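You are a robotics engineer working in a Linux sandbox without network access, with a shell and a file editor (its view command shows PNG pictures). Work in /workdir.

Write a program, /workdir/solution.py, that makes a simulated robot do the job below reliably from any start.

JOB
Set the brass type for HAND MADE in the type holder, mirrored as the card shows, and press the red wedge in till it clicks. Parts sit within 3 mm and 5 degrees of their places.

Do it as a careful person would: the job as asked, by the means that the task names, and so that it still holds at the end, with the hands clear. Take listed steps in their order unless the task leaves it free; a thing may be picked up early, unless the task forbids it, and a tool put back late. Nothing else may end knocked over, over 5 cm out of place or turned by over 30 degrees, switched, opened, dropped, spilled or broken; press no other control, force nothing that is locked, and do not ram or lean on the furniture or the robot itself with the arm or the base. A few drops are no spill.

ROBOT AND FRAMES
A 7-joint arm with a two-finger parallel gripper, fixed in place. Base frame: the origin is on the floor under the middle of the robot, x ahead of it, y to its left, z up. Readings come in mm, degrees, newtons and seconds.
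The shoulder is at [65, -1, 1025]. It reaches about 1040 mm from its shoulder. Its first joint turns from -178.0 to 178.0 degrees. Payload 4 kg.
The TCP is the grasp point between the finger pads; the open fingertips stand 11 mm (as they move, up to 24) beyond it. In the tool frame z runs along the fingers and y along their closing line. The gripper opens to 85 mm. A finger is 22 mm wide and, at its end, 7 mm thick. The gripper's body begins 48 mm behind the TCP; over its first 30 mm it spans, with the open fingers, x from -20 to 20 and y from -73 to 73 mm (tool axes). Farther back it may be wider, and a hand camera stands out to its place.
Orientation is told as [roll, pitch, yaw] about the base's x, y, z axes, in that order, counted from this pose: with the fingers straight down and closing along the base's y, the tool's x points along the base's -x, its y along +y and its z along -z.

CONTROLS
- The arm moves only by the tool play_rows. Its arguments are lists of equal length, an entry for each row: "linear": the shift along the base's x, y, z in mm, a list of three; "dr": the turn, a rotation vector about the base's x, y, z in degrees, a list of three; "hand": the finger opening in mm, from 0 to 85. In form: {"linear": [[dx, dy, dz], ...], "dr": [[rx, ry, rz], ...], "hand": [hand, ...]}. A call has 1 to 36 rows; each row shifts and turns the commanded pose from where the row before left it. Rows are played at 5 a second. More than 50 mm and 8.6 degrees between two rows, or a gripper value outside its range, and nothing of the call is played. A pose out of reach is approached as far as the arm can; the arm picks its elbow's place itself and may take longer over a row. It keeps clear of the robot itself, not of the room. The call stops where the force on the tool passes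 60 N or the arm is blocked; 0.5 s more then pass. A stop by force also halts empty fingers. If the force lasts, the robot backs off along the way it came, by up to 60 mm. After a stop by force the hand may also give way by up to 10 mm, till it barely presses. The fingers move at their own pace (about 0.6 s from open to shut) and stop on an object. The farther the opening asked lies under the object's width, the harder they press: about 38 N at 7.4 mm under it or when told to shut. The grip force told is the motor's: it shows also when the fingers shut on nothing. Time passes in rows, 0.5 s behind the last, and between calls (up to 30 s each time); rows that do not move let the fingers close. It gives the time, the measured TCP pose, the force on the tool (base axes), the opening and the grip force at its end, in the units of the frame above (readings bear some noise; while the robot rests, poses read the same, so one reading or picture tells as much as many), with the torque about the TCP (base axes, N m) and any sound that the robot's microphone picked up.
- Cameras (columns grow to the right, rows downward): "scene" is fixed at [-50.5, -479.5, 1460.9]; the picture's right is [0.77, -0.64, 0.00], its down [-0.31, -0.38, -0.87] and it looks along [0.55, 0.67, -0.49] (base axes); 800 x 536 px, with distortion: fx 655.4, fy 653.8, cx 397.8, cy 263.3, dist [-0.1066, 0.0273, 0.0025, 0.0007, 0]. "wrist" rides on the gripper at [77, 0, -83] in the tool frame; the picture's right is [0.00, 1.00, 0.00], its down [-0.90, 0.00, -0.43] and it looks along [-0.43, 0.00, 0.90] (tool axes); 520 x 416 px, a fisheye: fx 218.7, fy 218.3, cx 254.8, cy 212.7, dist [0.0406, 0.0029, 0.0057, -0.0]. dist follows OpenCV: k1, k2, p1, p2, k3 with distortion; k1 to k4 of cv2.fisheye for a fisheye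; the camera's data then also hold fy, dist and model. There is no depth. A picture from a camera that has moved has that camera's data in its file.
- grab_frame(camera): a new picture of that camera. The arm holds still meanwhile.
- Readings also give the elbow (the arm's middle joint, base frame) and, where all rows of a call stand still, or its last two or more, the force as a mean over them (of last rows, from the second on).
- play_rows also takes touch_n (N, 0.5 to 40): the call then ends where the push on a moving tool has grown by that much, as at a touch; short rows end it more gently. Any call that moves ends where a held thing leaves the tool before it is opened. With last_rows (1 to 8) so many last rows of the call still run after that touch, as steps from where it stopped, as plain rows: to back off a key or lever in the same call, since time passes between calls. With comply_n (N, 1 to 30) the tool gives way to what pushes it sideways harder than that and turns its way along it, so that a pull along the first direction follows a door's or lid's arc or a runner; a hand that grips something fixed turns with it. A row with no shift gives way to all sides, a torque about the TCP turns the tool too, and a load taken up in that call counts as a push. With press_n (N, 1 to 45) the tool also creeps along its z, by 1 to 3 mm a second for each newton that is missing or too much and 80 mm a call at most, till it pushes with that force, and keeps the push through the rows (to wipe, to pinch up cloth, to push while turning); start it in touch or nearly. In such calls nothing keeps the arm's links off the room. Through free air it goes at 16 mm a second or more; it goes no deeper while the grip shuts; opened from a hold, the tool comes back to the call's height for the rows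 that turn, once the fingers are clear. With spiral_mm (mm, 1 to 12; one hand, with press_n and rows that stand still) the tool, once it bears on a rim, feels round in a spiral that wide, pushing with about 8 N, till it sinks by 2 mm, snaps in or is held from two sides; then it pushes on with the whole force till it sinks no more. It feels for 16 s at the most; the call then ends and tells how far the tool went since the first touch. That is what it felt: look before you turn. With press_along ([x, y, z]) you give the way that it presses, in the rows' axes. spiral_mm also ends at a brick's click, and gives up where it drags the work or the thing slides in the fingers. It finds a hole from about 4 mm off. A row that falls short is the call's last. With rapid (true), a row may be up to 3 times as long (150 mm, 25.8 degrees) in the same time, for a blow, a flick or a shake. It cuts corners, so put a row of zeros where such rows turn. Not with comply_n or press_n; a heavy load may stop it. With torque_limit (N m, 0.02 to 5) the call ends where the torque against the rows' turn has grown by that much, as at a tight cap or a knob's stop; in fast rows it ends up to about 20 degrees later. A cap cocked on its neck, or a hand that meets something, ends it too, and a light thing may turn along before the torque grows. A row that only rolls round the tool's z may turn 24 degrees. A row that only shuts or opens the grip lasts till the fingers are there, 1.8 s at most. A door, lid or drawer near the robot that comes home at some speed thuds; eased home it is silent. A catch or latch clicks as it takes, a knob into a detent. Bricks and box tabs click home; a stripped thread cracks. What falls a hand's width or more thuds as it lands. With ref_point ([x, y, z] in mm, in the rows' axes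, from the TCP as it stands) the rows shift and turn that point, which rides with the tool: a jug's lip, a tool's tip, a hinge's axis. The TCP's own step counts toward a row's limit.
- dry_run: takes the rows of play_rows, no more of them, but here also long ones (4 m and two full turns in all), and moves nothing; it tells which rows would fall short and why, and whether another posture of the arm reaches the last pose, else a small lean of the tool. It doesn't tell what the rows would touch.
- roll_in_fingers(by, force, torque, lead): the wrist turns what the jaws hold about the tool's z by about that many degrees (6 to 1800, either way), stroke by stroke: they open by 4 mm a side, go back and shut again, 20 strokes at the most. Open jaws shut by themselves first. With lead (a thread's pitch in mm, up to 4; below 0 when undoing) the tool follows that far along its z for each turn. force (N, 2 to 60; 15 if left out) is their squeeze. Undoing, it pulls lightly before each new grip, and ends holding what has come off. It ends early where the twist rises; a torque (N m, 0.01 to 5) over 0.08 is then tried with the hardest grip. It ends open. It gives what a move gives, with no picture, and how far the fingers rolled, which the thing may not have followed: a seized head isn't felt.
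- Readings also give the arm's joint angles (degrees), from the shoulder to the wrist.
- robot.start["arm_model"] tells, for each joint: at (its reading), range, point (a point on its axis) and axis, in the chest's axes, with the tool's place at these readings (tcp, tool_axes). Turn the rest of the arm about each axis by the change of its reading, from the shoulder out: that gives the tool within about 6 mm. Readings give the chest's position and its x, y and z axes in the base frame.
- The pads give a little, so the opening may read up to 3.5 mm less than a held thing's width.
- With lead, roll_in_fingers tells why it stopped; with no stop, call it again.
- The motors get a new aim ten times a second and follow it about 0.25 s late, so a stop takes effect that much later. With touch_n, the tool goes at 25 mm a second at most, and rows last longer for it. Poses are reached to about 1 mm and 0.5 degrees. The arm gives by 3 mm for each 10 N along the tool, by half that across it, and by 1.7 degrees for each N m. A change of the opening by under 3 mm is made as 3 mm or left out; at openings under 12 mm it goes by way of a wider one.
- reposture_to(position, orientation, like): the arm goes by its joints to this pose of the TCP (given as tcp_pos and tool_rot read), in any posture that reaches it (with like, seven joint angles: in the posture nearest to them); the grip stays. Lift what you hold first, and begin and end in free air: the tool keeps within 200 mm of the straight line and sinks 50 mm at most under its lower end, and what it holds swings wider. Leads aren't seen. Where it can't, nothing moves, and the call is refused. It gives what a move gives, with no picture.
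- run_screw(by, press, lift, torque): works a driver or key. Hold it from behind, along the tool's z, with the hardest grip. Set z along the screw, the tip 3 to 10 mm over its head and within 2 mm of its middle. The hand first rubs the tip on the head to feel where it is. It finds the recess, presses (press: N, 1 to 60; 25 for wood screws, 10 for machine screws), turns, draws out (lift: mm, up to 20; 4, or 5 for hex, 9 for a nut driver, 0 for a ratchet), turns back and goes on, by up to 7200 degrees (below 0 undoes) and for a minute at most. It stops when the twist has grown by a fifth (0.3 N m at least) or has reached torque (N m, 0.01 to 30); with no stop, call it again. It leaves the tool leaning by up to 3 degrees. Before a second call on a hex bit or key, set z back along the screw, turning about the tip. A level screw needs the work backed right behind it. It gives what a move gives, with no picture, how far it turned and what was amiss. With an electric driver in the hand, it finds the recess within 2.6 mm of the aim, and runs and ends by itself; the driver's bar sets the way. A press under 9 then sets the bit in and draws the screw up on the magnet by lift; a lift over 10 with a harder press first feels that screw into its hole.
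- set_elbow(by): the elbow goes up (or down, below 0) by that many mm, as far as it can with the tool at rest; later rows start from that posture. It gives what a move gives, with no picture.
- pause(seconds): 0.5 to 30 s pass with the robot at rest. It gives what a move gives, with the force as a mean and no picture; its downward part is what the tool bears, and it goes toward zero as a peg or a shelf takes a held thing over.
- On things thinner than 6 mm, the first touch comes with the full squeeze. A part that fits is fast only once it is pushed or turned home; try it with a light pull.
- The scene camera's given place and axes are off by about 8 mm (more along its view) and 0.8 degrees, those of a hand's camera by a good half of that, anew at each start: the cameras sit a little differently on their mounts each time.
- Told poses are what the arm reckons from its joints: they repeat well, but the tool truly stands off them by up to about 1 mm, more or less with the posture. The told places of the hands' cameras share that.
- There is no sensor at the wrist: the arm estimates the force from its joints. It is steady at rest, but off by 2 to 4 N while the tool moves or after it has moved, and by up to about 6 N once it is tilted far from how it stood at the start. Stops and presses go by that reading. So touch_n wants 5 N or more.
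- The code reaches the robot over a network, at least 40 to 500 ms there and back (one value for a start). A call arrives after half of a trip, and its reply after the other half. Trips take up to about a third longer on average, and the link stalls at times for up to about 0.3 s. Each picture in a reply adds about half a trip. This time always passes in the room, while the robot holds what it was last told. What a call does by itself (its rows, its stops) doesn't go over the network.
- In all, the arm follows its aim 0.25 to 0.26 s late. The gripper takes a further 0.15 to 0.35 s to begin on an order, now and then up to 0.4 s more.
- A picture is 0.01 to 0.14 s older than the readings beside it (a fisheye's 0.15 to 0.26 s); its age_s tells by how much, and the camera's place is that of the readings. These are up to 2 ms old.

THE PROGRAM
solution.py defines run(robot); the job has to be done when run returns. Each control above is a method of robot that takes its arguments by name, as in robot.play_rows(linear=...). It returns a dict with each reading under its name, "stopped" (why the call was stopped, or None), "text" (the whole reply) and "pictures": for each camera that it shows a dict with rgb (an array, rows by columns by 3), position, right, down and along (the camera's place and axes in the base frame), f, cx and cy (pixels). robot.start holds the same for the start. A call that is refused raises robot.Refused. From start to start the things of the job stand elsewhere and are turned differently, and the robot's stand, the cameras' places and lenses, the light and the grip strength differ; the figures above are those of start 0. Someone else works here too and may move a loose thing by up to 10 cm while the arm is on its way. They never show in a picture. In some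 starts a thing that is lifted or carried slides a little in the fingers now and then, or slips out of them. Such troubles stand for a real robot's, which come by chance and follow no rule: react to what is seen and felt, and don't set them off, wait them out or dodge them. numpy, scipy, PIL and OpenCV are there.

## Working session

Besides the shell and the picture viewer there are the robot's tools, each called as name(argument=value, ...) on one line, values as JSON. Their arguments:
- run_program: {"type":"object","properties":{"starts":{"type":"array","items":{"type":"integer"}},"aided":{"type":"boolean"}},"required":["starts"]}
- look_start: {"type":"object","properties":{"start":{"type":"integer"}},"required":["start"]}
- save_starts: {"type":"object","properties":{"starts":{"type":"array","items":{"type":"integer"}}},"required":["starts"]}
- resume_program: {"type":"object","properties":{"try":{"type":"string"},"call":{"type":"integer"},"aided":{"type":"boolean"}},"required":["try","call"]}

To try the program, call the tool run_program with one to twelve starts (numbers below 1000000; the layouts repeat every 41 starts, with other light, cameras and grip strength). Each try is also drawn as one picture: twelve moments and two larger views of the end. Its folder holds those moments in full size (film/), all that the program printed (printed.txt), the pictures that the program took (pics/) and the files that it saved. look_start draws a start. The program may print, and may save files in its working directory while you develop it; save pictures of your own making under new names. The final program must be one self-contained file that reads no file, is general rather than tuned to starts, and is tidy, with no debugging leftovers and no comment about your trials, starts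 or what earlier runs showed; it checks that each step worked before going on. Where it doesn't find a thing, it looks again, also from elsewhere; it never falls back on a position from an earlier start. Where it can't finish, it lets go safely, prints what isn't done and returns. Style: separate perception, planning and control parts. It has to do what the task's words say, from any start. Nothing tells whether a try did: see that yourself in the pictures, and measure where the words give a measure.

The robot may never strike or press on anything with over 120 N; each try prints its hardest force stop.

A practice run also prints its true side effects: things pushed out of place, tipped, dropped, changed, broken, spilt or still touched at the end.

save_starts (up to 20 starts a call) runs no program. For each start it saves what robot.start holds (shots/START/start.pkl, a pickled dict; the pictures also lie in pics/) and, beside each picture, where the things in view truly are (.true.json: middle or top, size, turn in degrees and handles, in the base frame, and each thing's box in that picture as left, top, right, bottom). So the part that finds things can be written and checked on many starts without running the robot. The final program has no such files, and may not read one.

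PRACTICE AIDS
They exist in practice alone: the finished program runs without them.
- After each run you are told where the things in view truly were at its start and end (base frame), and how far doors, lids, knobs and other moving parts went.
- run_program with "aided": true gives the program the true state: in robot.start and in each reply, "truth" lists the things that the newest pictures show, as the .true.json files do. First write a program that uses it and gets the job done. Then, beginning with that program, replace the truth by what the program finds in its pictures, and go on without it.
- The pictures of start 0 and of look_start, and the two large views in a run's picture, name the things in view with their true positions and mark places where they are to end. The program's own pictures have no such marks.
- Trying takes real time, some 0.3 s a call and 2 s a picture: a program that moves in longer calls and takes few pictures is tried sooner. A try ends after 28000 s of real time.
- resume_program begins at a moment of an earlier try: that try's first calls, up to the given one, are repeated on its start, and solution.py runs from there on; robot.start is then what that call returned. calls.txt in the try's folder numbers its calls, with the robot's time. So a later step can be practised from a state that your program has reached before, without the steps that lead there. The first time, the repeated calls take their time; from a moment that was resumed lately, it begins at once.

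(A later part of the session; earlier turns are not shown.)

```bash
cd /workdir; cat > lay.py <<'E'
import json,pickle,numpy as np, cv2
W=np.full((7*300,6*300,3),255,np.uint8)
for i in range(41):
    s=pickle.load(open(f'/workdir/shots/{i}/start.pkl','rb'))
    T={}
    for c in ('scene','wrist'):
        for x in json.load(open(f'/workdir/shots/{i}/pics/000_{c}.true.json'))['things']:
            T[x['name']+str(x['centre'])]=x
    t=list(T.values())
    g=lambda n:[x for x in t if x['name']==n]
    h=g('type holder');w=g('locking wedge');tr=g('type tray');c=g('setting card')
    f=lambda a:(a[0]['centre'][:2],a[0]['yaw'],a[0]['tilt']) if a else None
    print(i,'H',f(h),'W',f(w),'T',f(tr),'C',f(c), h[0]['foot_top_z'] if h else '', [x['name'] for x in t if 'type' not in x['name'] and x['name'] not in('locking wedge','setting card')])
    ox,oy=(i%6)*300,(i//6)*300
    P=lambda p:(int(ox+220-p[1]*0.27),int(oy+250-p[0]*0.27))
    cv2.rectangle(W,(ox,oy),(ox+299,oy+299),(200,200,200))
    cv2.putText(W,str(i),(ox+5,oy+20),0,0.6,(0,0,0))
    cv2.circle(W,P((65,0)),8,(0,0,0))
    cv2.circle(W,P(s['tcp_pos']),4,(0,150,0))
    for x in t:
        if 'size' not in x: continue
        a=np.radians(x['yaw']);u=np.array([np.cos(a),np.sin(a)]);v=np.array([-u[1],u[0]])
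        sz=x['size']
        if 'wedge' in x['name']: sz=[31,17]
        pts=[np.array(x['centre'][:2])+sx*u*sz[0]/2+sy*v*sz[1]/2 for sx,sy in((1,1),(1,-1),(-1,-1),(-1,1))]
        col=(0,0,255) if 'wedge' in x['name'] else (80,80,80)
        cv2.polylines(W,[np.array([P(p) for p in pts])],True,col,1,cv2.LINE_AA)
        if 'holder' in x['name'] or 'wedge' in x['name']: cv2.circle(W,P(np.array(x['centre'][:2])+u*sz[0]/2),3,col,-1)
cv2.imwrite('pics/lay.png',W)
E
python3 lay.py
```

```text
0 H ([422.0, -24.0], -79.0, 0) W ([447.0, 180.0], -42.0, 92) T ([437.0, 343.0], -90.0, 0) C None [885.0, 921.0] []
1 H ([482.0, 243.0], -40.0, 0) W ([306.0, 362.0], 53.0, 92) T ([203.0, 482.0], -49.0, 0) C ([563.0, 323.0], -45.0, 0) [885.0, 921.0] []
2 H ([415.0, 390.0], -44.0, 0) W ([374.0, 323.0], -16.0, 92) T ([180.0, 619.0], -50.0, 0) C ([493.0, 465.0], -45.0, 0) [885.0, 921.0] []
3 H ([469.0, 258.0], -48.0, 0) W ([438.0, 194.0], -175.0, 92) T ([207.0, 491.0], -43.0, 0) C ([563.0, 323.0], -45.0, 0) [885.0, 921.0] []
4 H ([460.0, 340.0], -45.0, 0) W ([322.0, 340.0], 32.0, 92) T ([224.0, 566.0], -21.0, 0) C None [885.0, 921.0] []
5 H ([388.0, 326.0], -71.0, 0) W ([230.0, 434.0], 11.0, 92) T ([160.0, 622.0], -45.0, 0) C None [885.0, 921.0] []
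6 H ([547.0, 215.0], -47.0, 0) W ([529.0, 128.0], -99.0, 92) T ([311.0, 491.0], -41.0, 0) C ([634.0, 323.0], -45.0, 0) [885.0, 921.0] []
7 H ([448.0, 320.0], -57.0, 0) W ([296.0, 338.0], -92.0, 92) T ([239.0, 588.0], -46.0, 0) C None [885.0, 921.0] []
8 H ([403.0, 276.0], -46.0, 0) W ([248.0, 344.0], -79.0, 92) T ([239.0, 566.0], -54.0, 0) C None [885.0, 921.0] []
9 H ([586.0, 288.0], -44.0, 0) W ([378.0, 326.0], 136.0, 92) T ([285.0, 514.0], -44.0, 0) C None [885.0, 921.0] []
10 H ([308.0, 329.0], -51.0, 0) W ([240.0, 632.0], 74.0, 92) T None C ([461.0, 432.0], -46.0, 0) [885.0, 921.0] ['burnisher switch', 'luggage tag blank']
11 H ([522.0, 279.0], -70.0, 0) W ([386.0, 625.0], 150.0, 92) T ([280.0, 530.0], -50.0, 0) C ([634.0, 394.0], -45.0, 0) [885.0, 921.0] []
12 H ([514.0, -94.0], -96.0, 0) W ([429.0, -87.0], 80.0, 92) T ([536.0, 312.0], -99.0, 0) C None [885.0, 921.0] []
13 H ([530.0, 261.0], -52.0, 0) W ([363.0, 308.0], 123.0, 92) T None C ([599.0, 359.0], -45.0, 0) [885.0, 921.0] []
14 H ([467.0, 286.0], -49.0, 0) W ([453.0, 198.0], 162.0, 92) T None C None [885.0, 921.0] []
15 H ([453.0, 276.0], 141.0, 0) W ([309.0, 296.0], -104.0, 92) T ([214.0, 519.0], -22.0, 0) C ([563.0, 323.0], -45.0, 0) [885.0, 921.0] []
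16 H ([382.0, 314.0], -43.0, 0) W ([337.0, 203.0], 71.0, 92) T ([167.0, 564.0], -40.0, 0) C None [885.0, 921.0] []
17 H ([461.0, 248.0], -54.0, 0) W ([373.0, 158.0], -35.0, 92) T ([223.0, 462.0], -33.0, 0) C ([563.0, 323.0], -45.0, 0) [885.0, 921.0] []
18 H ([440.0, 248.0], -29.0, 0) W ([272.0, 353.0], -22.0, 92) T ([178.0, 516.0], -39.0, 0) C None [885.0, 921.0] []
19 H ([488.0, 296.0], -46.0, 0) W ([405.0, 237.0], -104.0, 92) T None C ([563.0, 394.0], -45.0, 0) [885.0, 921.0] []
20 H ([435.0, 239.0], -47.0, 0) W ([327.0, 170.0], 83.0, 92) T None C ([528.0, 288.0], -45.0, 0) [885.0, 921.0] []
21 H ([392.0, 350.0], -48.0, 0) W ([275.0, 345.0], -107.0, 92) T ([133.0, 578.0], -26.0, 0) C ([487.0, 406.0], -44.0, 0) [885.0, 921.0] []
22 H ([540.0, 309.0], -43.0, 0) W ([419.0, 267.0], -85.0, 92) T ([306.0, 598.0], -40.0, 0) C None [885.0, 921.0] []
23 H ([597.0, 263.0], -54.0, 0) W ([426.0, 383.0], -143.0, 92) T None C None [885.0, 921.0] []
24 H ([391.0, 5.0], -81.0, 0) W ([331.0, 336.0], -48.0, 92) T ([498.0, 349.0], -102.0, 0) C None [885.0, 921.0] ['wooden edge slicker']
25 H ([480.0, 303.0], -73.0, 0) W ([347.0, 455.0], 130.0, 92) T ([238.0, 591.0], -36.0, 0) C ([603.0, 437.0], -46.0, 0) [885.0, 921.0] []
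26 H ([435.0, 239.0], -48.0, 0) W ([266.0, 274.0], 7.0, 92) T None C ([563.0, 323.0], -45.0, 0) [885.0, 921.0] []
27 H ([585.0, 275.0], -43.0, 0) W ([463.0, 258.0], -79.0, 92) T ([348.0, 513.0], -43.0, 0) C None [885.0, 921.0] []
28 H ([510.0, 223.0], -50.0, 0) W ([364.0, 173.0], -56.0, 92) T None C ([599.0, 288.0], -45.0, 0) [885.0, 921.0] []
29 H ([442.0, 247.0], -55.0, 0) W ([314.0, 231.0], -154.0, 92) T ([172.0, 548.0], -53.0, 0) C ([521.0, 360.0], -42.0, 0) [885.0, 921.0] []
30 H ([481.0, 358.0], -33.0, 0) W ([361.0, 342.0], 113.0, 92) T ([227.0, 626.0], -57.0, 0) C None [885.0, 921.0] []
31 H ([417.0, 361.0], 127.0, 0) W ([270.0, 394.0], -91.0, 92) T ([192.0, 614.0], -40.0, 0) C ([517.0, 448.0], -46.0, 0) [885.0, 921.0] []
32 H ([416.0, 414.0], -40.0, 0) W ([286.0, 408.0], 126.0, 92) T None C None [885.0, 921.0] []
33 H ([523.0, 249.0], -56.0, 0) W ([421.0, 225.0], -42.0, 92) T ([264.0, 479.0], -39.0, 0) C None [885.0, 921.0] []
34 H ([613.0, 254.0], -46.0, 0) W ([472.0, 225.0], -179.0, 92) T ([331.0, 535.0], -67.0, 0) C None [885.0, 921.0] []
35 H ([468.0, 336.0], -43.0, 0) W ([432.0, 226.0], 103.0, 92) T ([224.0, 541.0], -57.0, 0) C None [885.0, 921.0] []
36 H ([462.0, 160.0], 133.0, 0) W ([361.0, 112.0], -148.0, 92) T None C ([562.0, 260.0], -45.0, 0) [885.0, 921.0] []
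37 H ([452.0, 262.0], -41.0, 0) W ([356.0, 246.0], -179.0, 92) T ([219.0, 503.0], -38.0, 0) C None [885.0, 921.0] []
38 H ([396.0, 194.0], -38.0, 0) W ([281.0, 182.0], -72.0, 92) T ([203.0, 473.0], -30.0, 0) C ([528.0, 288.0], -45.0, 0) [885.0, 921.0] ['luggage tag blank']
39 H ([522.0, 289.0], -26.0, 0) W ([332.0, 308.0], -25.0, 92) T ([310.0, 560.0], -55.0, 0) C ([634.0, 394.0], -45.0, 0) [885.0, 921.0] []
40 H ([432.0, 249.0], -45.0, 0) W ([368.0, 218.0], -73.0, 92) T ([176.0, 474.0], -70.0, 0) C None [885.0, 921.0] []
```

View /workdir/pics/lay.png

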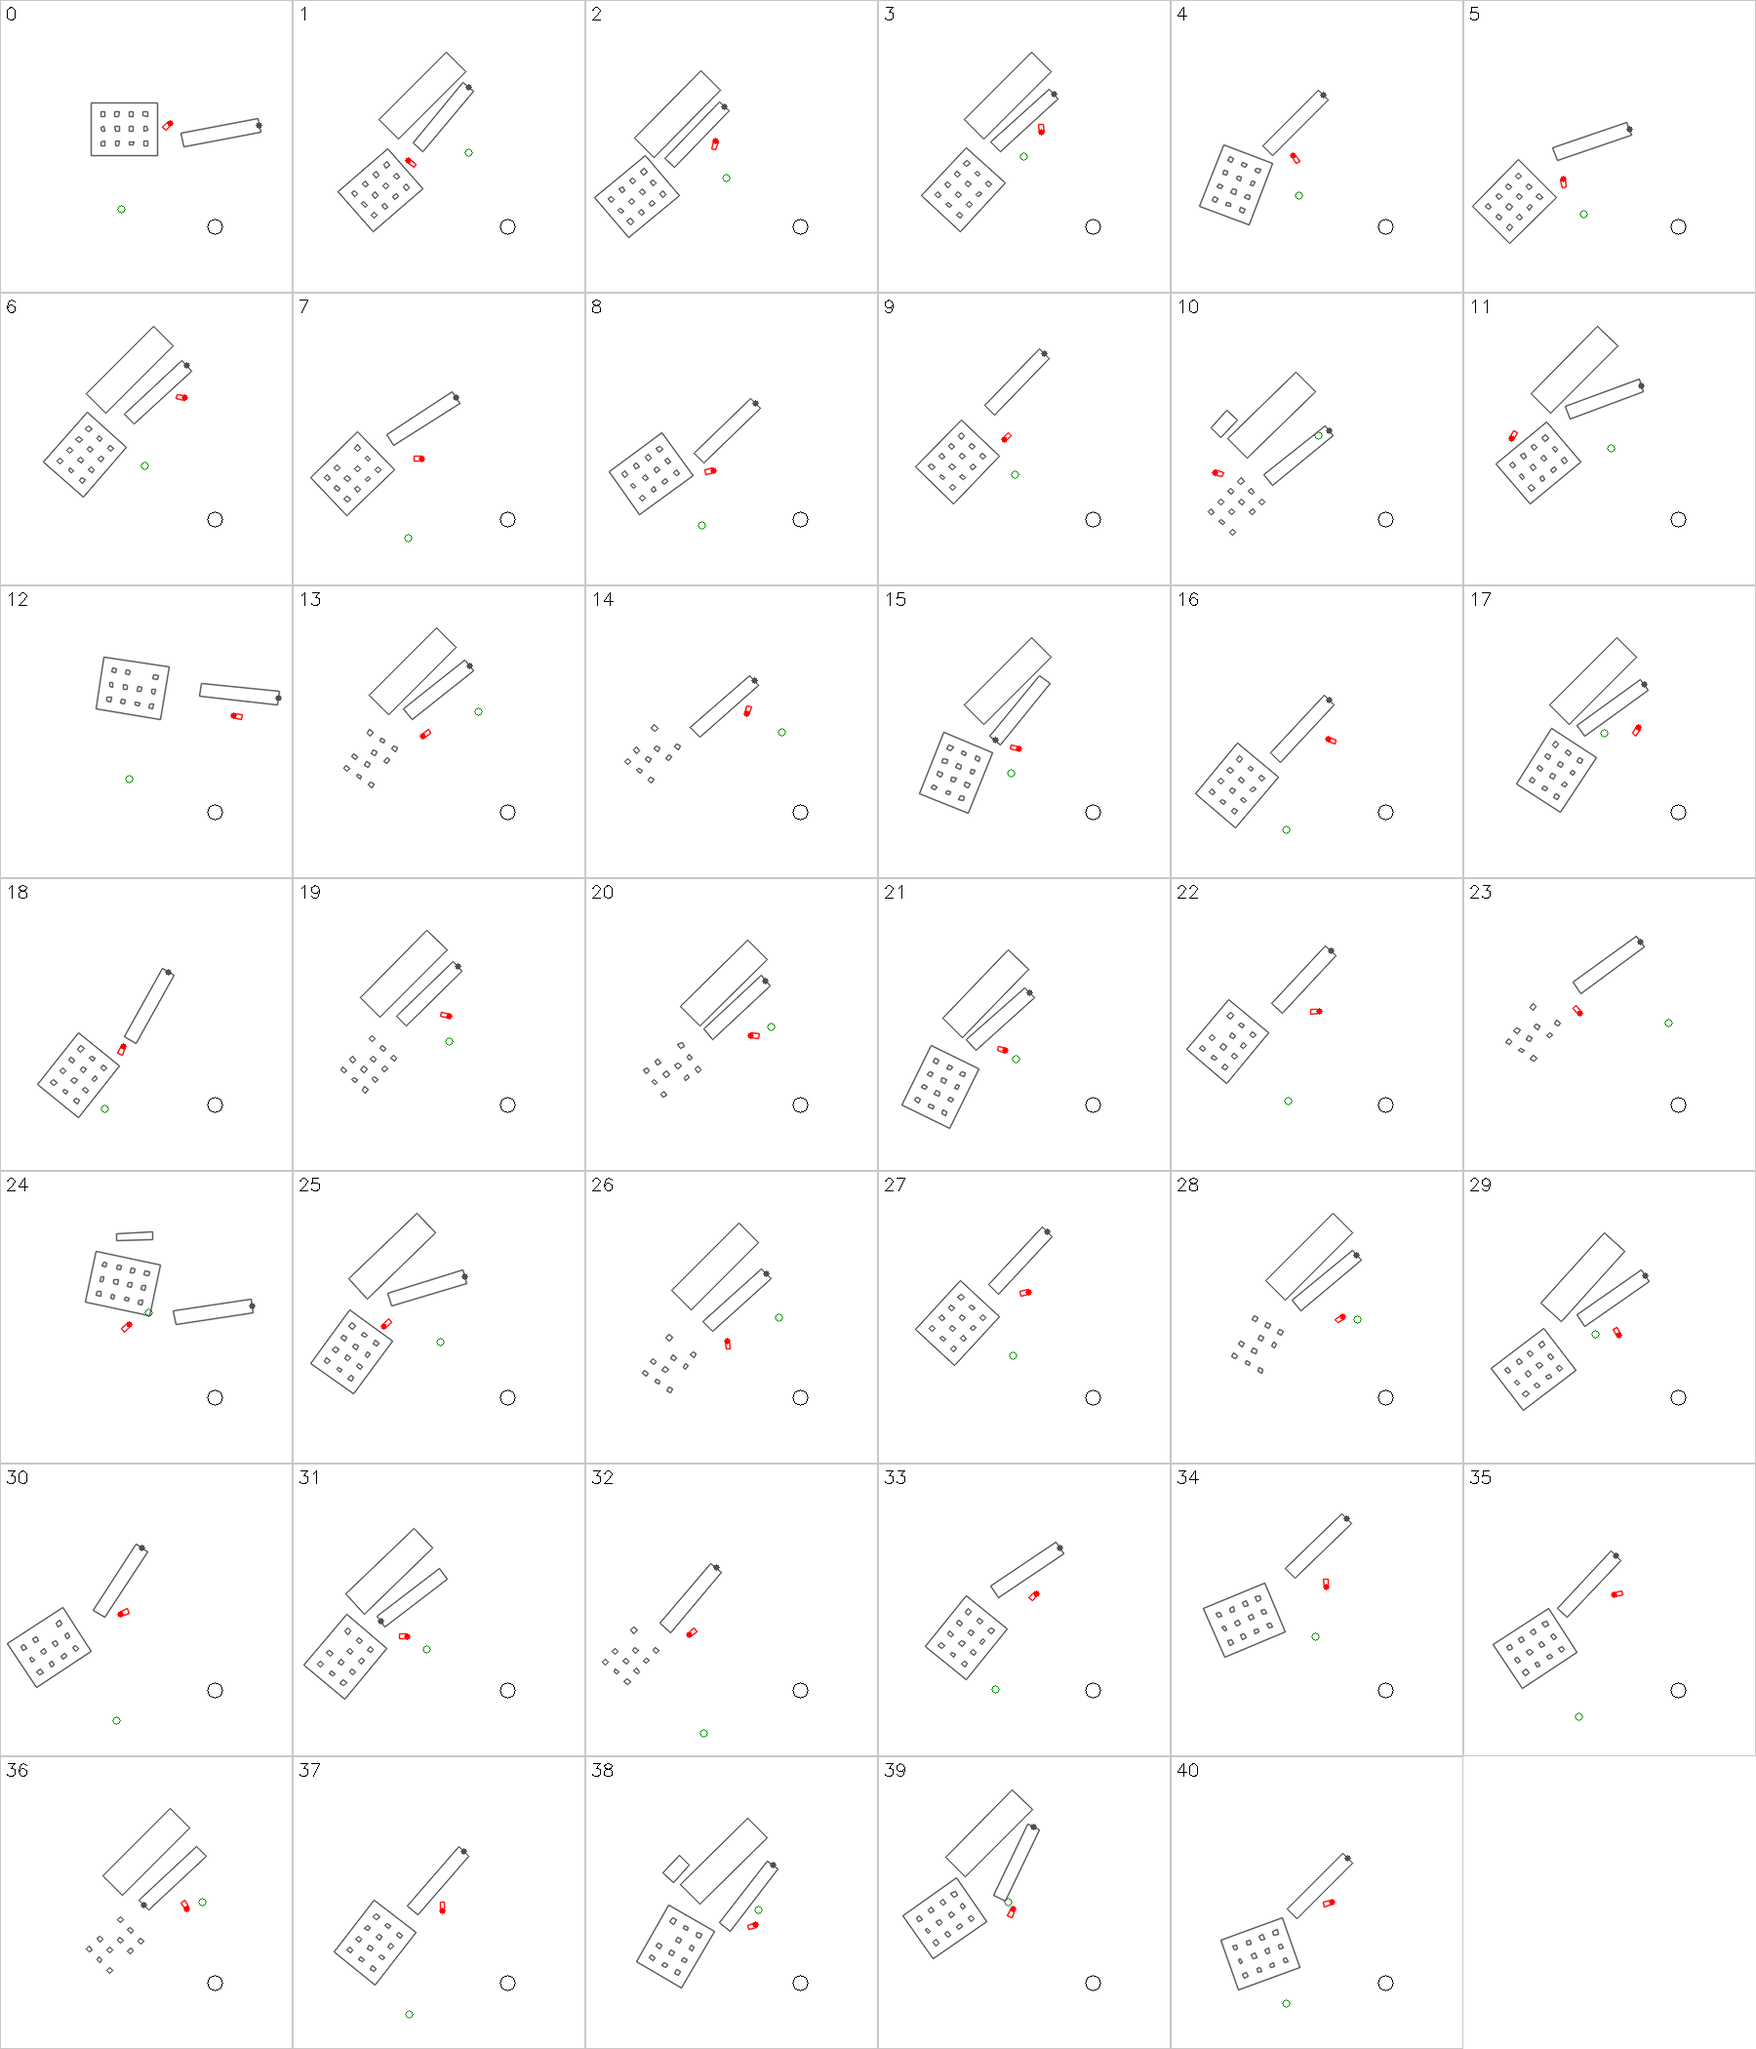

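View /workdir/runs/004_start15/pics/000_scene.png

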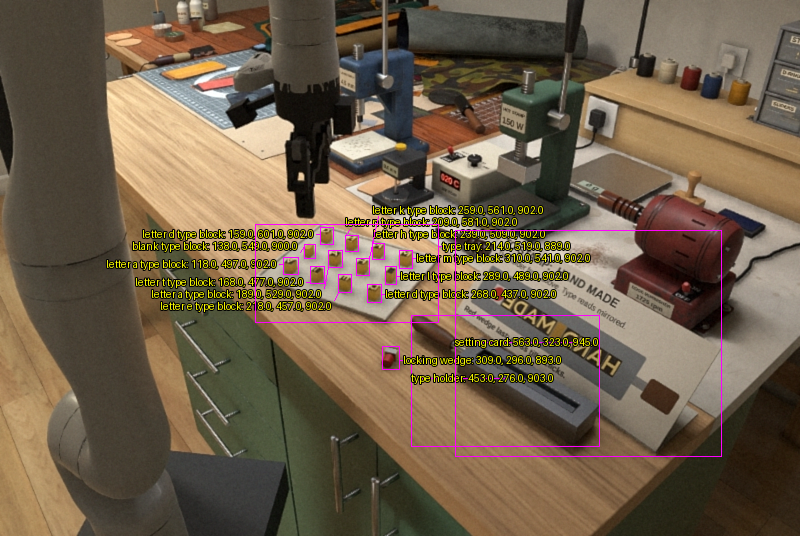

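```bash
mkdir -p /workdir/dev; cd /workdir; cat > dev/base.py <<'E'
import numpy as np, cv2, pickle, time
from scipy.spatial.transform import Rotation as Rot
R0=np.diag([-1.,1.,-1.])
def rpy(r): return Rot.from_euler('xyz',r,degrees=True).as_matrix()@R0
def Rz(a): return Rot.from_euler('z',a,degrees=True).as_matrix()
def Ry(a): return Rot.from_euler('y',a,degrees=True).as_matrix()
def ori(yaw,pitch=0): return Rz(yaw)@Ry(pitch)@R0
class Arm:
    def __init__(s,robot):
        s.r=robot; s.last=robot.start; s.hand=85.; s.log=[]
    @property
    def p(s): return np.array(s.last['tcp_pos'],float)
    @property
    def R(s): return rpy(s.last['tool_rot'])
    def move(s,p=None,R=None,hand=None,step=40,rstep=8,settle=1,**kw):
        p=s.p if p is None else np.array(p,float); R=s.R if R is None else R
        if hand is not None: s.hand=hand
        d=p-s.p; rv=Rot.from_matrix(R@s.R.T).as_rotvec(degrees=True)
        n=max(1,int(np.ceil(max(np.linalg.norm(d)/step,np.linalg.norm(rv)/rstep))))
        L=[(d/n).tolist()]*n+[[0,0,0]]*settle; D=[(rv/n).tolist()]*n+[[0,0,0]]*settle
        for i in range(0,len(L),36):
            s.last=s.r.play_rows(linear=L[i:i+36],dr=D[i:i+36],hand=[s.hand]*len(L[i:i+36]),**kw)
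            if s.last['stopped']: break
        return s.last
    def snap(s,tag,cam='wrist'):
        r=s.r.grab_frame(camera=cam)
        s.log.append((tag,r,dict(s.last)))
        return r
    def save(s): pickle.dump(s.log,open('log.pkl','wb'))
def find(truth,name): return [t for t in truth if t['name']==name]
E
cat > dev/e1.py <<'E'
def run(robot):
    a=Arm(robot); T=robot.start['truth']
    print(type(T), T if isinstance(T,dict) else T[0])
    h=find(T,'type holder')[0]; w=find(T,'locking wedge')[0]; tr=find(T,'type tray')[0]
    hy=h['yaw']; u=np.array([np.cos(np.radians(hy)),np.sin(np.radians(hy)),0])
    c=np.array(h['centre'])-u*55
    r=a.move([c[0],c[1],1100],ori(hy)); print(r['text'],r.keys(),list(r.get('pictures',{}).keys()))
    r=a.snap('h0'); print(r['text'],r.keys())
    for k,(dx,z) in enumerate([(60,1000),(77,950),(30,945),(120,945)]):
        p=c+u*dx
        r=a.move([p[0],p[1],z],ori(hy)); print(p,z,r['text']); a.snap(f'h{k+1}')
    a.move(a.p+[0,0,80])
    wy=w['yaw']; c=np.array(w['centre'])
    for k,(yaw,dx,z) in enumerate([(wy,60,945),(wy+90,0,945),(wy+90,60,945)]):
        u=np.array([np.cos(np.radians(yaw)),np.sin(np.radians(yaw)),0]); p=c+u*dx
        a.move([p[0],p[1],1020],ori(yaw))
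        a.move([p[0],p[1],z],ori(yaw)); a.snap(f'w{k}')
        a.move(a.p+[0,0,80])
    c=np.array(tr['centre'])
    for k,(yaw,dx,z) in enumerate([(0,50,1020),(0,50,945),(-90,50,945),(-90,50,1000)]):
        u=np.array([np.cos(np.radians(yaw)),np.sin(np.radians(yaw)),0]); p=c+u*dx
        a.move([p[0],p[1],1020],ori(yaw))
        a.move([p[0],p[1],z],ori(yaw)); a.snap(f't{k}')
    for hnd in (40,17,0):
        r=a.move(hand=hnd,settle=5); print(r['text']); a.snap(f'g{hnd}')
    a.save()
E
cat dev/base.py dev/e1.py > solution.py
```

```text
(no output)
```

run_program(starts=[0], aided=true)

```text
start 0: the program ran to its end; ended at 50 s after 41 calls; force stops 0; side effects: none; picture: runs/005_start0/film.png
truly, at the start (base frame, mm): type holder middle [422.0, -24.0, 903.0], turned -79.0 degrees; letter h type block middle [437.0, 316.0, 902.0], turned -87.0 degrees; letter a type block middle [380.0, 424.0, 902.0], turned 94.0 degrees; letter n type block middle [493.0, 371.0, 902.0], turned -94.0 degrees; letter d type block middle [382.0, 262.0, 902.0], turned -88.0 degrees; blank type block middle [436.0, 424.0, 900.0], turned -85.0 degrees; letter m type block middle [494.0, 263.0, 902.0], turned -93.0 degrees; letter a type block middle [437.0, 370.0, 902.0], turned -86.0 degrees; letter d type block middle [492.0, 425.0, 902.0], turned 87.0 degrees; letter e type block middle [381.0, 316.0, 902.0], turned -2.0 degrees; locking wedge middle [447.0, 180.0, 893.0], turned -42.0 degrees; letter t type block middle [381.0, 370.0, 902.0], turned -93.0 degrees; type tray middle [437.0, 343.0, 889.0], turned -90.0 degrees; letter l type block middle [438.0, 262.0, 902.0], turned 92.0 degrees; letter k type block middle [493.0, 317.0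, 902.0], turned -86.0 degrees
truly, at the end (base frame, mm): type holder middle [422.0, -24.0, 903.0], turned -79.0 degrees; letter h type block middle [437.0, 316.0, 902.0], turned -87.0 degrees; letter a type block middle [380.0, 424.0, 902.0], turned 94.0 degrees; letter n type block middle [493.0, 371.0, 902.0], turned -94.0 degrees; letter d type block middle [382.0, 262.0, 902.0], turned -88.0 degrees; blank type block middle [436.0, 424.0, 900.0], turned -85.0 degrees; letter m type block middle [494.0, 263.0, 902.0], turned -93.0 degrees; letter a type block middle [437.0, 370.0, 902.0], turned -86.0 degrees; letter d type block middle [492.0, 425.0, 902.0], turned 87.0 degrees; letter e type block middle [381.0, 316.0, 902.0], turned -2.0 degrees; locking wedge middle [447.0, 180.0, 893.0], turned -42.0 degrees; letter l type block middle [438.0, 262.0, 902.0], turned 92.0 degrees; letter k type block middle [493.0, 317.0, 902.0], turned -86.0 degrees; type tray middle [437.0, 343.0, 889.0], turned -90.0 degrees; letter t type block middle [381.0, 370.0, 902.0], turned -93.0 degrees; wooden edge slicker middle [677.0, 304.0, 897.0], turned -88.0 degrees
truly, parts that move: burnisher switch turns from 0 (shut) to 50 (open) degrees: -0 at the start, -0 to -0 on the way, -0 at the end; burnishing wheel turns from 0 (shut) to 360 (open) degrees: 0 at the start, 0 to 0 on the way, 0 at the end
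 85.3
grip_force: 0.0
joint angles: [24.2, 16.5, 39.8, 109.7, -12.3, 58.1, 122.0]
elbow: [175.0, 44.0, 1427.0]
joints allow a turn about the tool's z of: [360.0, -60.0]
chest position: [0.2, 0.0, 1024.9]
chest axes: [[1.0, 0.0, 0.0], [0.0, 1.0, 0.0], [0.0, 0.0, 1.0]]
[4.17229775e+02 5.40679586e-01 9.03000000e+02] 945 clock: 8.2
tcp_pos: [417.5, 1.3, 945.5]
tool_rot: [0.0, -0.1, -79.0]
ft_force: [-1.2, 0.1, 0.1]
moment: [0.08, -0.11, -0.13]
grip_width: 85.3
grip_force: 0.1
joint angles: [32.5, 15.4, 40.4, 112.2, -11.8, 56.5, 114.5]
elbow: [161.1, 56.1, 1429.1]
joints allow a turn about the tool's z of: [350.0, -70.0]
chest position: [0.2, 0.0, 1024.9]
chest axes: [[1.0, 0.0, 0.0], [0.0, 1.0, 0.0], [0.0, 0.0, 1.0]]
[434.4025847  -87.80576692 903.        ] 945 clock: 10.1
tcp_pos: [434.0, -88.2, 944.6]
tool_rot: [0.0, 0.2, -78.9]
ft_force: [-1.6, 0.0, 1.3]
moment: [0.03, -0.34, 0.09]
grip_width: 85.3
grip_force: 0.1
joint angles: [17.1, 19.3, 40.2, 107.6, -14.6, 58.4, 130.4]
elbow: [199.1, 34.9, 1421.1]
joints allow a turn about the tool's z of: [360.0, -50.0]
chest position: [0.2, 0.0, 1024.9]
chest axes: [[1.0, -0.0001, 0.0], [0.0001, 1.0, 0.0], [0.0, 0.0, 1.0]]
clock: 44.0
tcp_pos: [437.3, 292.0, 999.7]
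tool_rot: [-0.1, -0.1, -90.1]
ft_force: [-2.5, -0.2, 1.2]
mean force: [-2.59, -0.28, 1.21]
moment: [0.14, -0.39, 0.15]
grip_width: 40.3
grip_force: 0.1
joint angles: [14.0, 30.2, -38.7, 81.7, 19.1, 74.8, 36.0]
elbow: [264.0, 44.0, 1389.8]
joints allow a turn about the tool's z of: [280.0, -180.0]
chest position: [0.2, 0.0, 1024.9]
chest axes: [[1.0, 0.0, 0.0], [0.0, 1.0, 0.0], [0.0, 0.0, 1.0]]
clock: 46.6
tcp_pos: [437.3, 292.0, 999.8]
tool_rot: [-0.1, -0.1, -90.1]
ft_force: [-2.5, -0.2, 1.3]
mean force: [-2.54, -0.24, 1.25]
moment: [0.14, -0.39, 0.14]
grip_width: 17.7
grip_force: 0.0
joint angles: [14.0, 30.2, -38.7, 81.7, 19.1, 74.8, 36.0]
elbow: [264.0, 44.0, 1389.8]
joints allow a turn about the tool's z of: [280.0, -180.0]
chest position: [0.2, 0.0, 1024.9]
chest axes: [[1.0, 0.0, 0.0], [0.0, 1.0, 0.0], [0.0, 0.0, 1.0]]
clock: 49.2
tcp_pos: [437.3, 292.0, 999.8]
tool_rot: [-0.1, -0.1, -90.1]
ft_force: [-2.5, -0.2, 1.3]
mean force: [-2.51, -0.24, 1.27]
moment: [0.12, -0.38, 0.15]
grip_width: 0.0
grip_force: 27.0
joint angles: [14.0, 30.2, -38.7, 81.7, 19.1, 74.8, 36.0]
elbow: [264.0, 44.0, 1389.8]
joints allow a turn about the tool's z of: [280.0, -180.0]
chest position: [0.2, 0.0, 1024.9]
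chest axes: [[1.0, 0.0, 0.0], [0.0, 1.0, 0.0], [0.0, 0.0, 1.0]]
```

```bash
cd /workdir/runs/005_start0; ls . pics film; head -c 3000 printed.txt; cat calls.txt | head -20
```

```text
.:
calls.txt
film
film.png
log.pkl
pics
printed.txt
solution.py

film:
00_0s.png
01_5s.png
02_10s.png
03_17s.png
04_22s.png
05_28s.png
06_28s.png
07_33s.png
08_39s.png
09_44s.png
10_49s.png
11_50s.png

pics:
000_scene.json
000_scene.png
000_wrist.json
000_wrist.png
002_wrist.json
002_wrist.png
004_wrist.json
004_wrist.png
007_wrist.json
007_wrist.png
009_wrist.json
009_wrist.png
011_wrist.json
011_wrist.png
016_wrist.json
016_wrist.png
021_wrist.json
021_wrist.png
026_wrist.json
026_wrist.png
031_wrist.json
031_wrist.png
035_wrist.json
035_wrist.png
038_wrist.json
038_wrist.png
042_wrist.json
042_wrist.png
045_wrist.json
045_wrist.png
047_wrist.json
047_wrist.png
050_wrist.json
050_wrist.png
<class 'list'> {'name': 'type holder', 'centre': [422.0, -24.0, 903.0], 'size': [298.0, 52.0, 36.0], 'yaw': -79.0, 'tilt': 0, 'foot_top_z': [885.0, 921.0]}
clock: 3.2
tcp_pos: [412.6, 29.5, 1100.2]
tool_rot: [0.0, -0.1, -79.1]
ft_force: [-3.0, 0.1, 1.0]
moment: [0.2, -0.4, 0.08]
grip_width: 85.3
grip_force: 0.0
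joint angles: [35.8, 5.6, 35.2, 91.5, -3.2, 84.0, 100.5]
elbow: [100.1, 20.9, 1442.9]
joints allow a turn about the tool's z of: [330.0, -70.0]
chest position: [0.2, 0.0, 1024.9]
chest axes: [[1.0, 0.0, 0.0], [0.0, 1.0, 0.0], [0.0, 0.0, 1.0]] dict_keys(['stopped', 'text', 'clock', 'tcp_pos', 'tool_rot', 'ft_force', 'moment', 'grip_width', 'grip_force', 'joint angles', 'elbow', "joints allow a turn about the tool's z of", 'chest position', 'chest axes', 'truth', 'pictures']) []
taken dict_keys(['stopped', 'text', 'taken', 'truth', 'pictures'])
[422.95404498 -28.90813592 903.        ] 1000 clock: 5.0
tcp_pos: [422.5, -28.8, 999.9]
tool_rot: [0.0, 0.0, -79.0]
ft_force: [-1.8, 0.4, 1.4]
moment: [0.05, -0.36, 0.09]
grip_width: 85.3
grip_force: 0.1
joint angles: [29.1, 11.8, 41.1, 104.8, -8.4, 66.4, 115.7]
elbow: [141.9, 38.1, 1436.2]
joints allow a turn about the tool's z of: [350.0, -60.0]
chest position: [0.2, 0.0, 1024.9]
chest axes: [[1.0, 0.0, 0.0], [0.0, 1.0, 0.0], [0.0, 0.0, 1.0]]
[426.1977979  -45.59579804 903.        ] 950 clock: 6.6
tcp_pos: [425.7, -45.6, 950.3]
tool_rot: [0.0, 0.0, -79.0]
ft_force: [-2.4, 0.3, 0.0]
moment: [-0.06, -0.42, -0.08]
grip_width: 85.3
grip_force: 0.0
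joint angles: [24.2, 16.5, 39.8, 109.7, -12.3, 58.1, 122.0]
elbow: [175.0, 44.0, 1427.0]
joints allow a turn about the tool's z of: [360.0, -60.0]
chest position: [0.2, 0.0, 1024.9]
chest axes: [[1.0, 0.0, 0.0], [0.0, 1.0, 0.0], [0.0, 0.0, 1.0]]
[4.17229775e+02 5.40679586e-01 9.03000000e+02] 945 clock: 8.2
tcp_pos: [417.5, 1.3, 945.5]
tool_rot: [0.0, -0.1, -79.0]
ft_force: [-1.2, 0.1, 0.1]
moment: [0.08, -0.11, -0.13]
grip_width: 85.3
grip_force: 0.1
joint angles: [32.5, 15.4, 40.4, 112.2, -11.8, 56.5, 114.5]
elbow: [161.1, 56.1, 1429.1]
joints allow a turn about the tool's z of: [350.0, -70.0]
chest position: [0.2, 0.0, 1024.9]
chest axes: [[1.0, 0.0, 0.0], [0.0, 1.0, 0.0], [0.0, 0.0, 1.0]]
[434.4025847  -87.80576692 903.        ] 945 clock: 10.1
tcp_pos: [434.0, -88.2, 944.6]
tool_rot: [0.0, 0.2, -78.9]
ft_force: [-1.6, 0.0, 1.3]
moment: [0.03, -0.34, 0.09]
grip_width: 85.3
grip_force: 0.1
joint angles: [17.1, 19.3, 40.2, 107.6, -14.6, 58.4, 130.4]
elbow: [199.1, 34.9, 1421.1]
joints allow a turn about the tool's z of: [360.0, -50.0]
chest position: [0.2, 0.0, 1024.9]
chest axes: [[1.0, -0.0001, 0.0], [0.0001, 1.0, 0.0], [0.0, 0.0, 1.0]]
clock: 44.0
tcp_pos: [437.3, 292.0, 999.7]
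tool_rot: [-0.1, -0.1, -90.1]
ft_force: [-2.5, -0.2, 1.2]
mean force: [-2.59, -0.28, 1.21]
moment: [0.14, -0.39, 0.15]
grip_width: 40.3
grip_force: 0.1
joint angles: [14.0, 30.2, -38.7, 81.7, 19.1, 74.8, 36.0]
elbow: [264.0, 44.0, 1389.8]
joints allow a turn about the tool's z of: [1 3.2 s play_rows
2 3.4 s grab_frame
3 5.0 s play_rows
4 5.2 s grab_frame
5 6.6 s play_rows
6 6.8 s grab_frame
7 8.2 s play_rows
8 8.5 s grab_frame
9 10.1 s play_rows
10 10.3 s grab_frame
11 11.7 s play_rows
12 13.8 s play_rows
13 15.1 s play_rows
14 15.3 s grab_frame
15 16.6 s play_rows
16 20.3 s play_rows
17 21.6 s play_rows
18 21.8 s grab_frame
19 23.2 s play_rows
20 24.6 s play_rows
```

View /workdir/runs/005_start0/film.png

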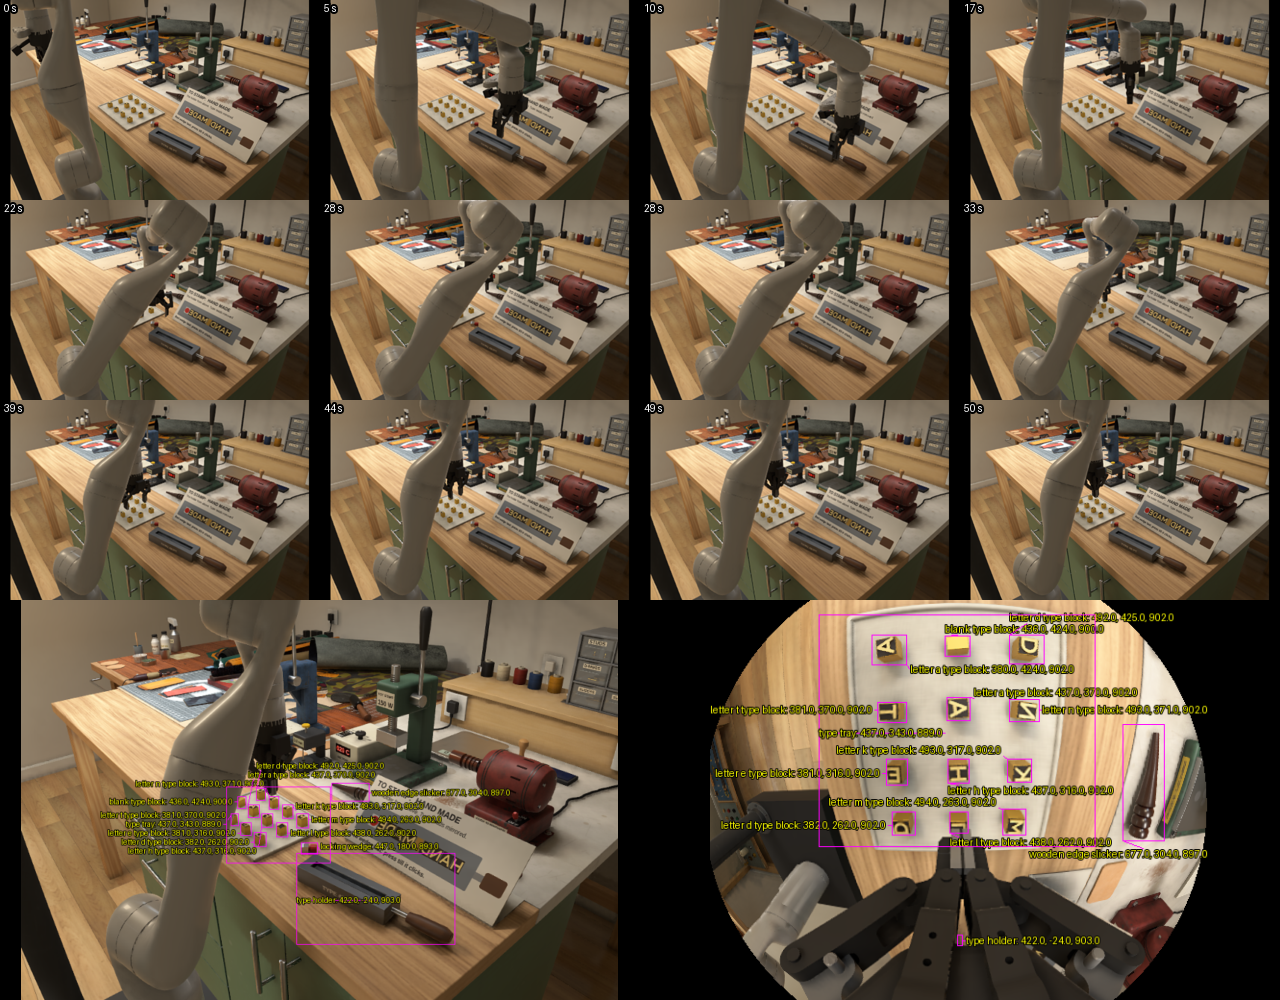

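```bash
cd /workdir; cat > dev/mont.py <<'E'
import sys,cv2,numpy as np
def mont(ims,cols,out,scale=1.0,rgb=True):
    ims=[cv2.resize(i,None,fx=scale,fy=scale,interpolation=cv2.INTER_CUBIC) if scale!=1 else i for i in ims]
    ims=[np.dstack([i]*3) if i.ndim==2 else i for i in ims]
    h=max(i.shape[0] for i in ims);w=max(i.shape[1] for i in ims)
    rows=(len(ims)+cols-1)//cols
    W=np.zeros((rows*h,cols*w,3),np.uint8)
    for k,i in enumerate(ims): W[(k//cols)*h:(k//cols)*h+i.shape[0],(k%cols)*w:(k%cols)*w+i.shape[1]]=np.clip(i,0,255)
    cv2.imwrite(out,W[...,::-1] if rgb else W)
E
python3 -c "
import pickle,sys; sys.path.insert(0,'dev')
from mont import *
L=pickle.load(open('runs/005_start0/log.pkl','rb'))
print(L[0][1]['taken'], {k:v for k,v in L[0][1]['pictures']['wrist'].items() if k!='rgb'})
mont([l[1]['pictures']['wrist']['rgb'] for l in L],4,'pics/a.png',0.9)
"
```

```text
 {'position': array([ 397.8,  105.2, 1183.1]), 'right': array([ 9.816e-01,  1.912e-01, -8.000e-04]), 'down': array([ 0.1727, -0.8852,  0.4318]), 'along': array([ 0.0818, -0.4241, -0.902 ]), 'f': 218.7, 'cx': 254.8, 'cy': 212.7, 'fy': 218.3, 'dist': array([ 0.0406,  0.0029,  0.0057, -0.    ]), 'model': 'fisheye', 'age_s': 0.164}
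```

View /workdir/pics/a.png

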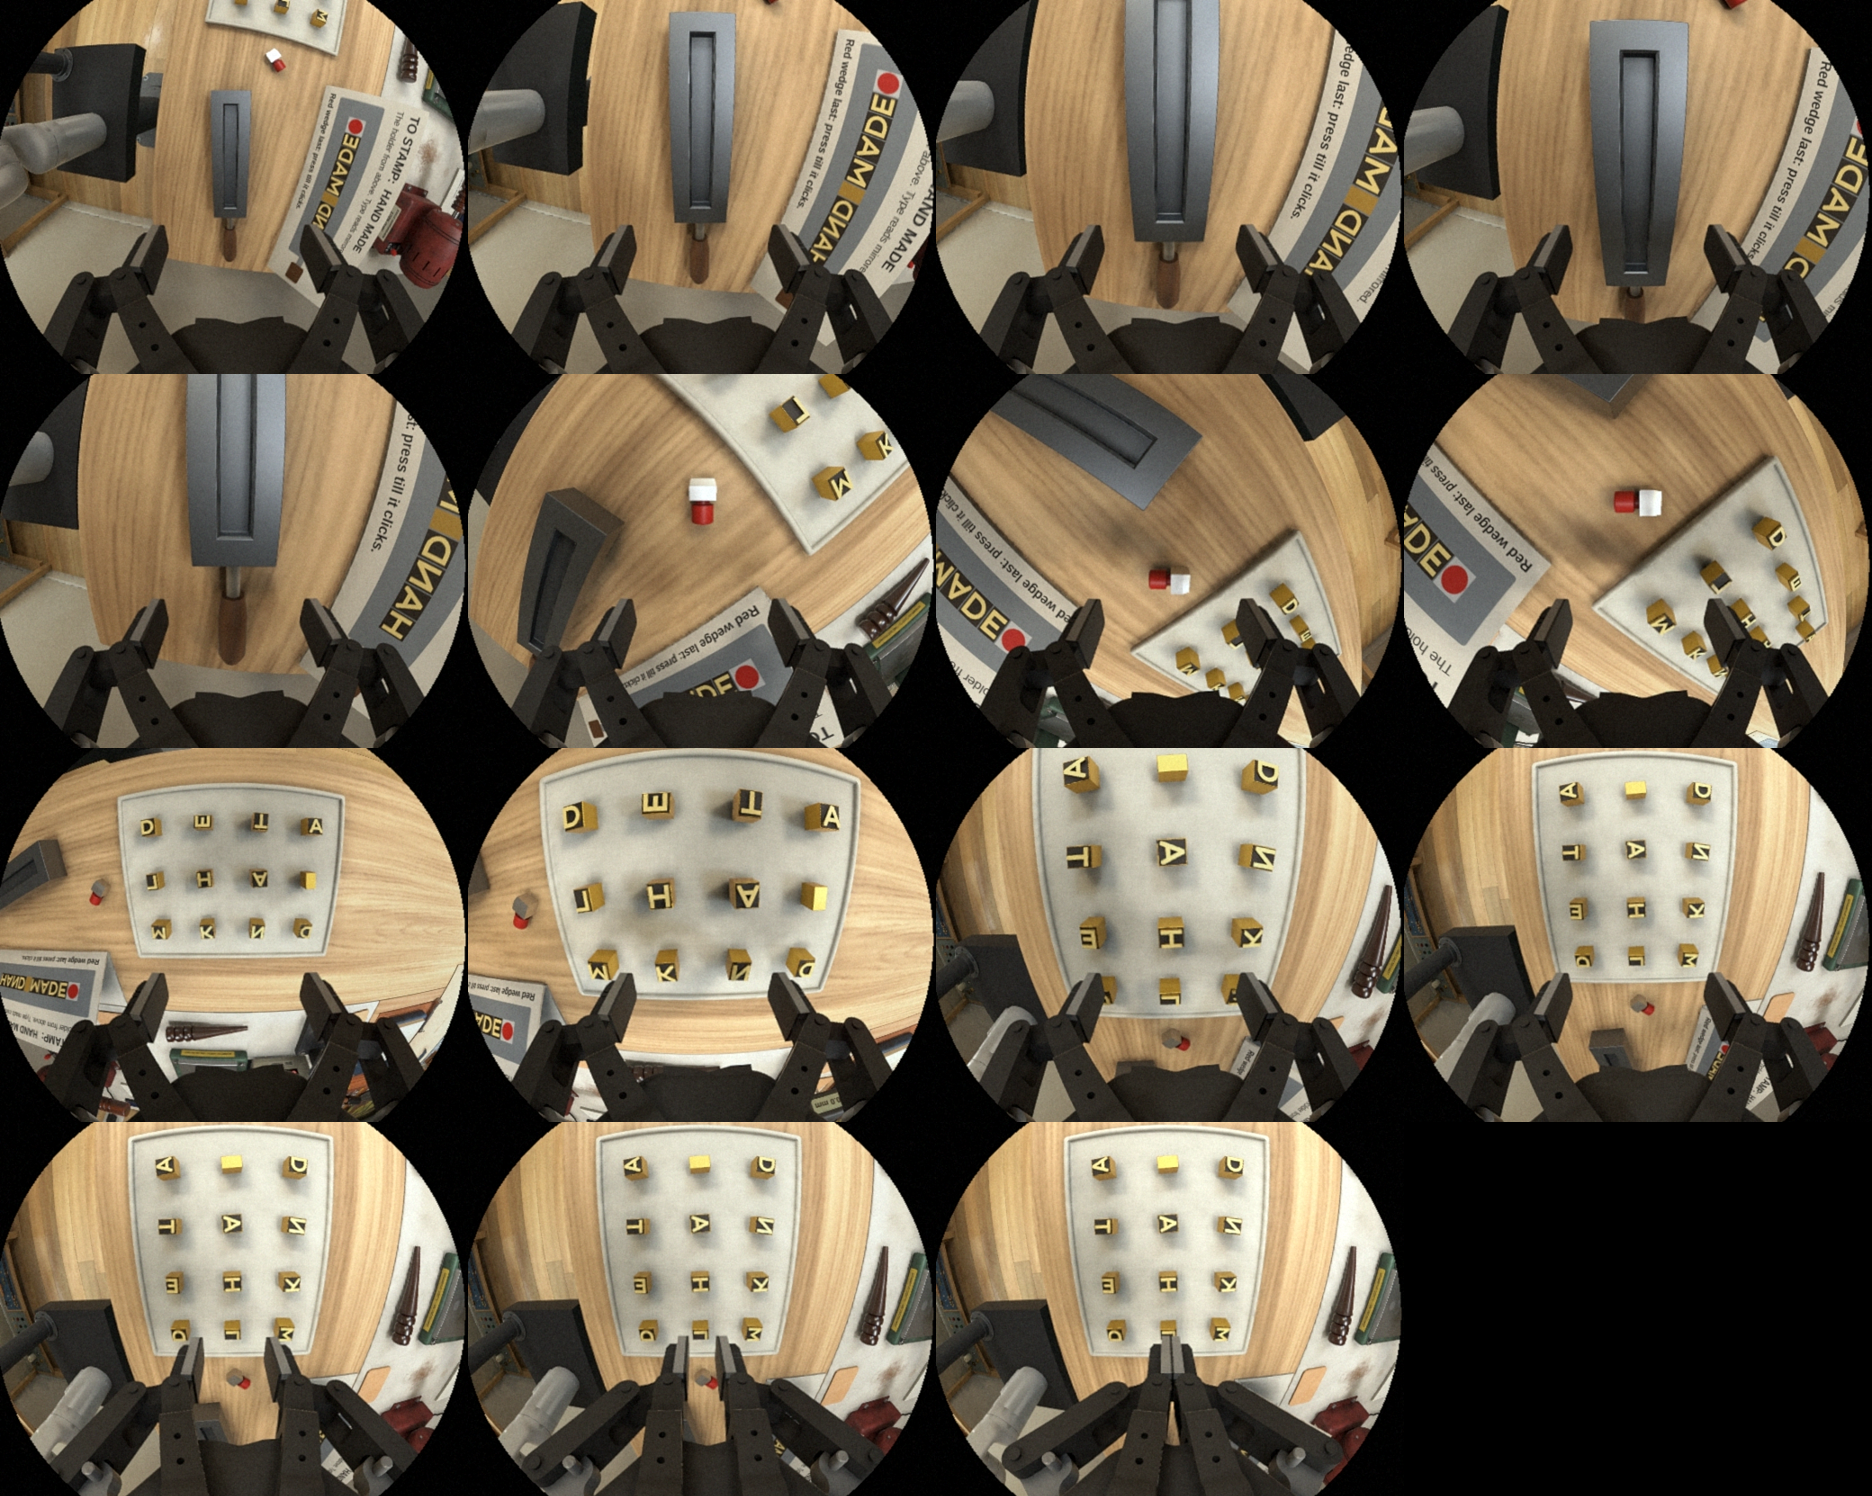

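```bash
cd /workdir; cat > dev/cam.py <<'E'
import numpy as np, cv2
class Cam:
    def __init__(s,p):
        s.rgb=p['rgb']; s.pos=np.array(p['position'],float)
        M=np.array([p['right'],p['down'],p['along']],float).T
        U,_,V=np.linalg.svd(M); s.R=U@V
        s.f=np.array([p['f'],p.get('fy',p['f'])]); s.c=np.array([p['cx'],p['cy']]); s.k=np.array(p['dist'],float); s.fish=p['model']=='fisheye'
    def project(s,P):
        Q=(np.asarray(P,float)-s.pos)@s.R
        x,y,z=Q[...,0],Q[...,1],Q[...,2]; k=s.k
        if s.fish:
            r=np.hypot(x,y)+1e-9; t=np.arctan2(r,z); t2=t*t
            d=t*(1+t2*(k[0]+t2*(k[1]+t2*(k[2]+t2*k[3]))))/r
            u,v=x*d,y*d
        else:
            x=x/z;y=y/z;r2=x*x+y*y;d=1+r2*(k[0]+r2*(k[1]+r2*k[4]))
            u=x*d+2*k[2]*x*y+k[3]*(r2+2*x*x); v=y*d+k[2]*(r2+2*y*y)+2*k[3]*x*y
        return np.stack([u,v],-1)*s.f+s.c
    def plane(s,o,ex,ey,w,h,res):
        xs=(np.arange(int(w/res))+.5)*res-w/2; ys=(np.arange(int(h/res))+.5)*res-h/2
        P=np.array(o,float)+xs[None,:,None]*np.array(ex)+ys[:,None,None]*np.array(ey)
        uv=s.project(P).astype(np.float32)
        return cv2.remap(s.rgb,uv[...,0],uv[...,1],cv2.INTER_CUBIC)
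    def top(s,o,yaw,w,h,res):
        a=np.radians(yaw); return s.plane(o,[np.cos(a),np.sin(a),0],[np.sin(a),-np.cos(a),0],w,h,res)
def ticks(im,res,step=10):
    im=np.ascontiguousarray(im); h,w=im.shape[:2]
    for k in range(-60,60):
        x=int(round(w/2+k*step/res)); y=int(round(h/2+k*step/res)); L=14 if k%5==0 else 7
        cv2.line(im,(x,0),(x,L),(0,255,0)); cv2.line(im,(0,y),(L,y),(0,255,0))
    return im
E
python3 -c "
import pickle,sys; sys.path.insert(0,'dev')
from mont import *; from cam import *
L=pickle.load(open('runs/005_start0/log.pkl','rb'))
C={l[0]:Cam(l[1]['pictures']['wrist']) for l in L}
u=np.array([np.cos(np.radians(-79)),np.sin(np.radians(-79)),0]); c=np.array([422,-24,921])-55*u
mont([ticks(C[k].top(c,-79,220,64,0.125),0.125) for k in ('h1','h2','h3')],1,'pics/a.png')
ims=[ticks(C[k].top([447,180,901],-42,50,50,0.1),0.1,5) for k in ('w0','w1','w2','t1')]
ims+=[cv2.resize(C[k].rgb[y-25:y+25,x-25:x+25],(500,500),interpolation=cv2.INTER_CUBIC) for k,x,y in (('w0',261,141),('w1',260,228),('w2',260,142),('t1',60,180))]
mont(ims,4,'pics/b.png')
"
```

```text
(no output)
```

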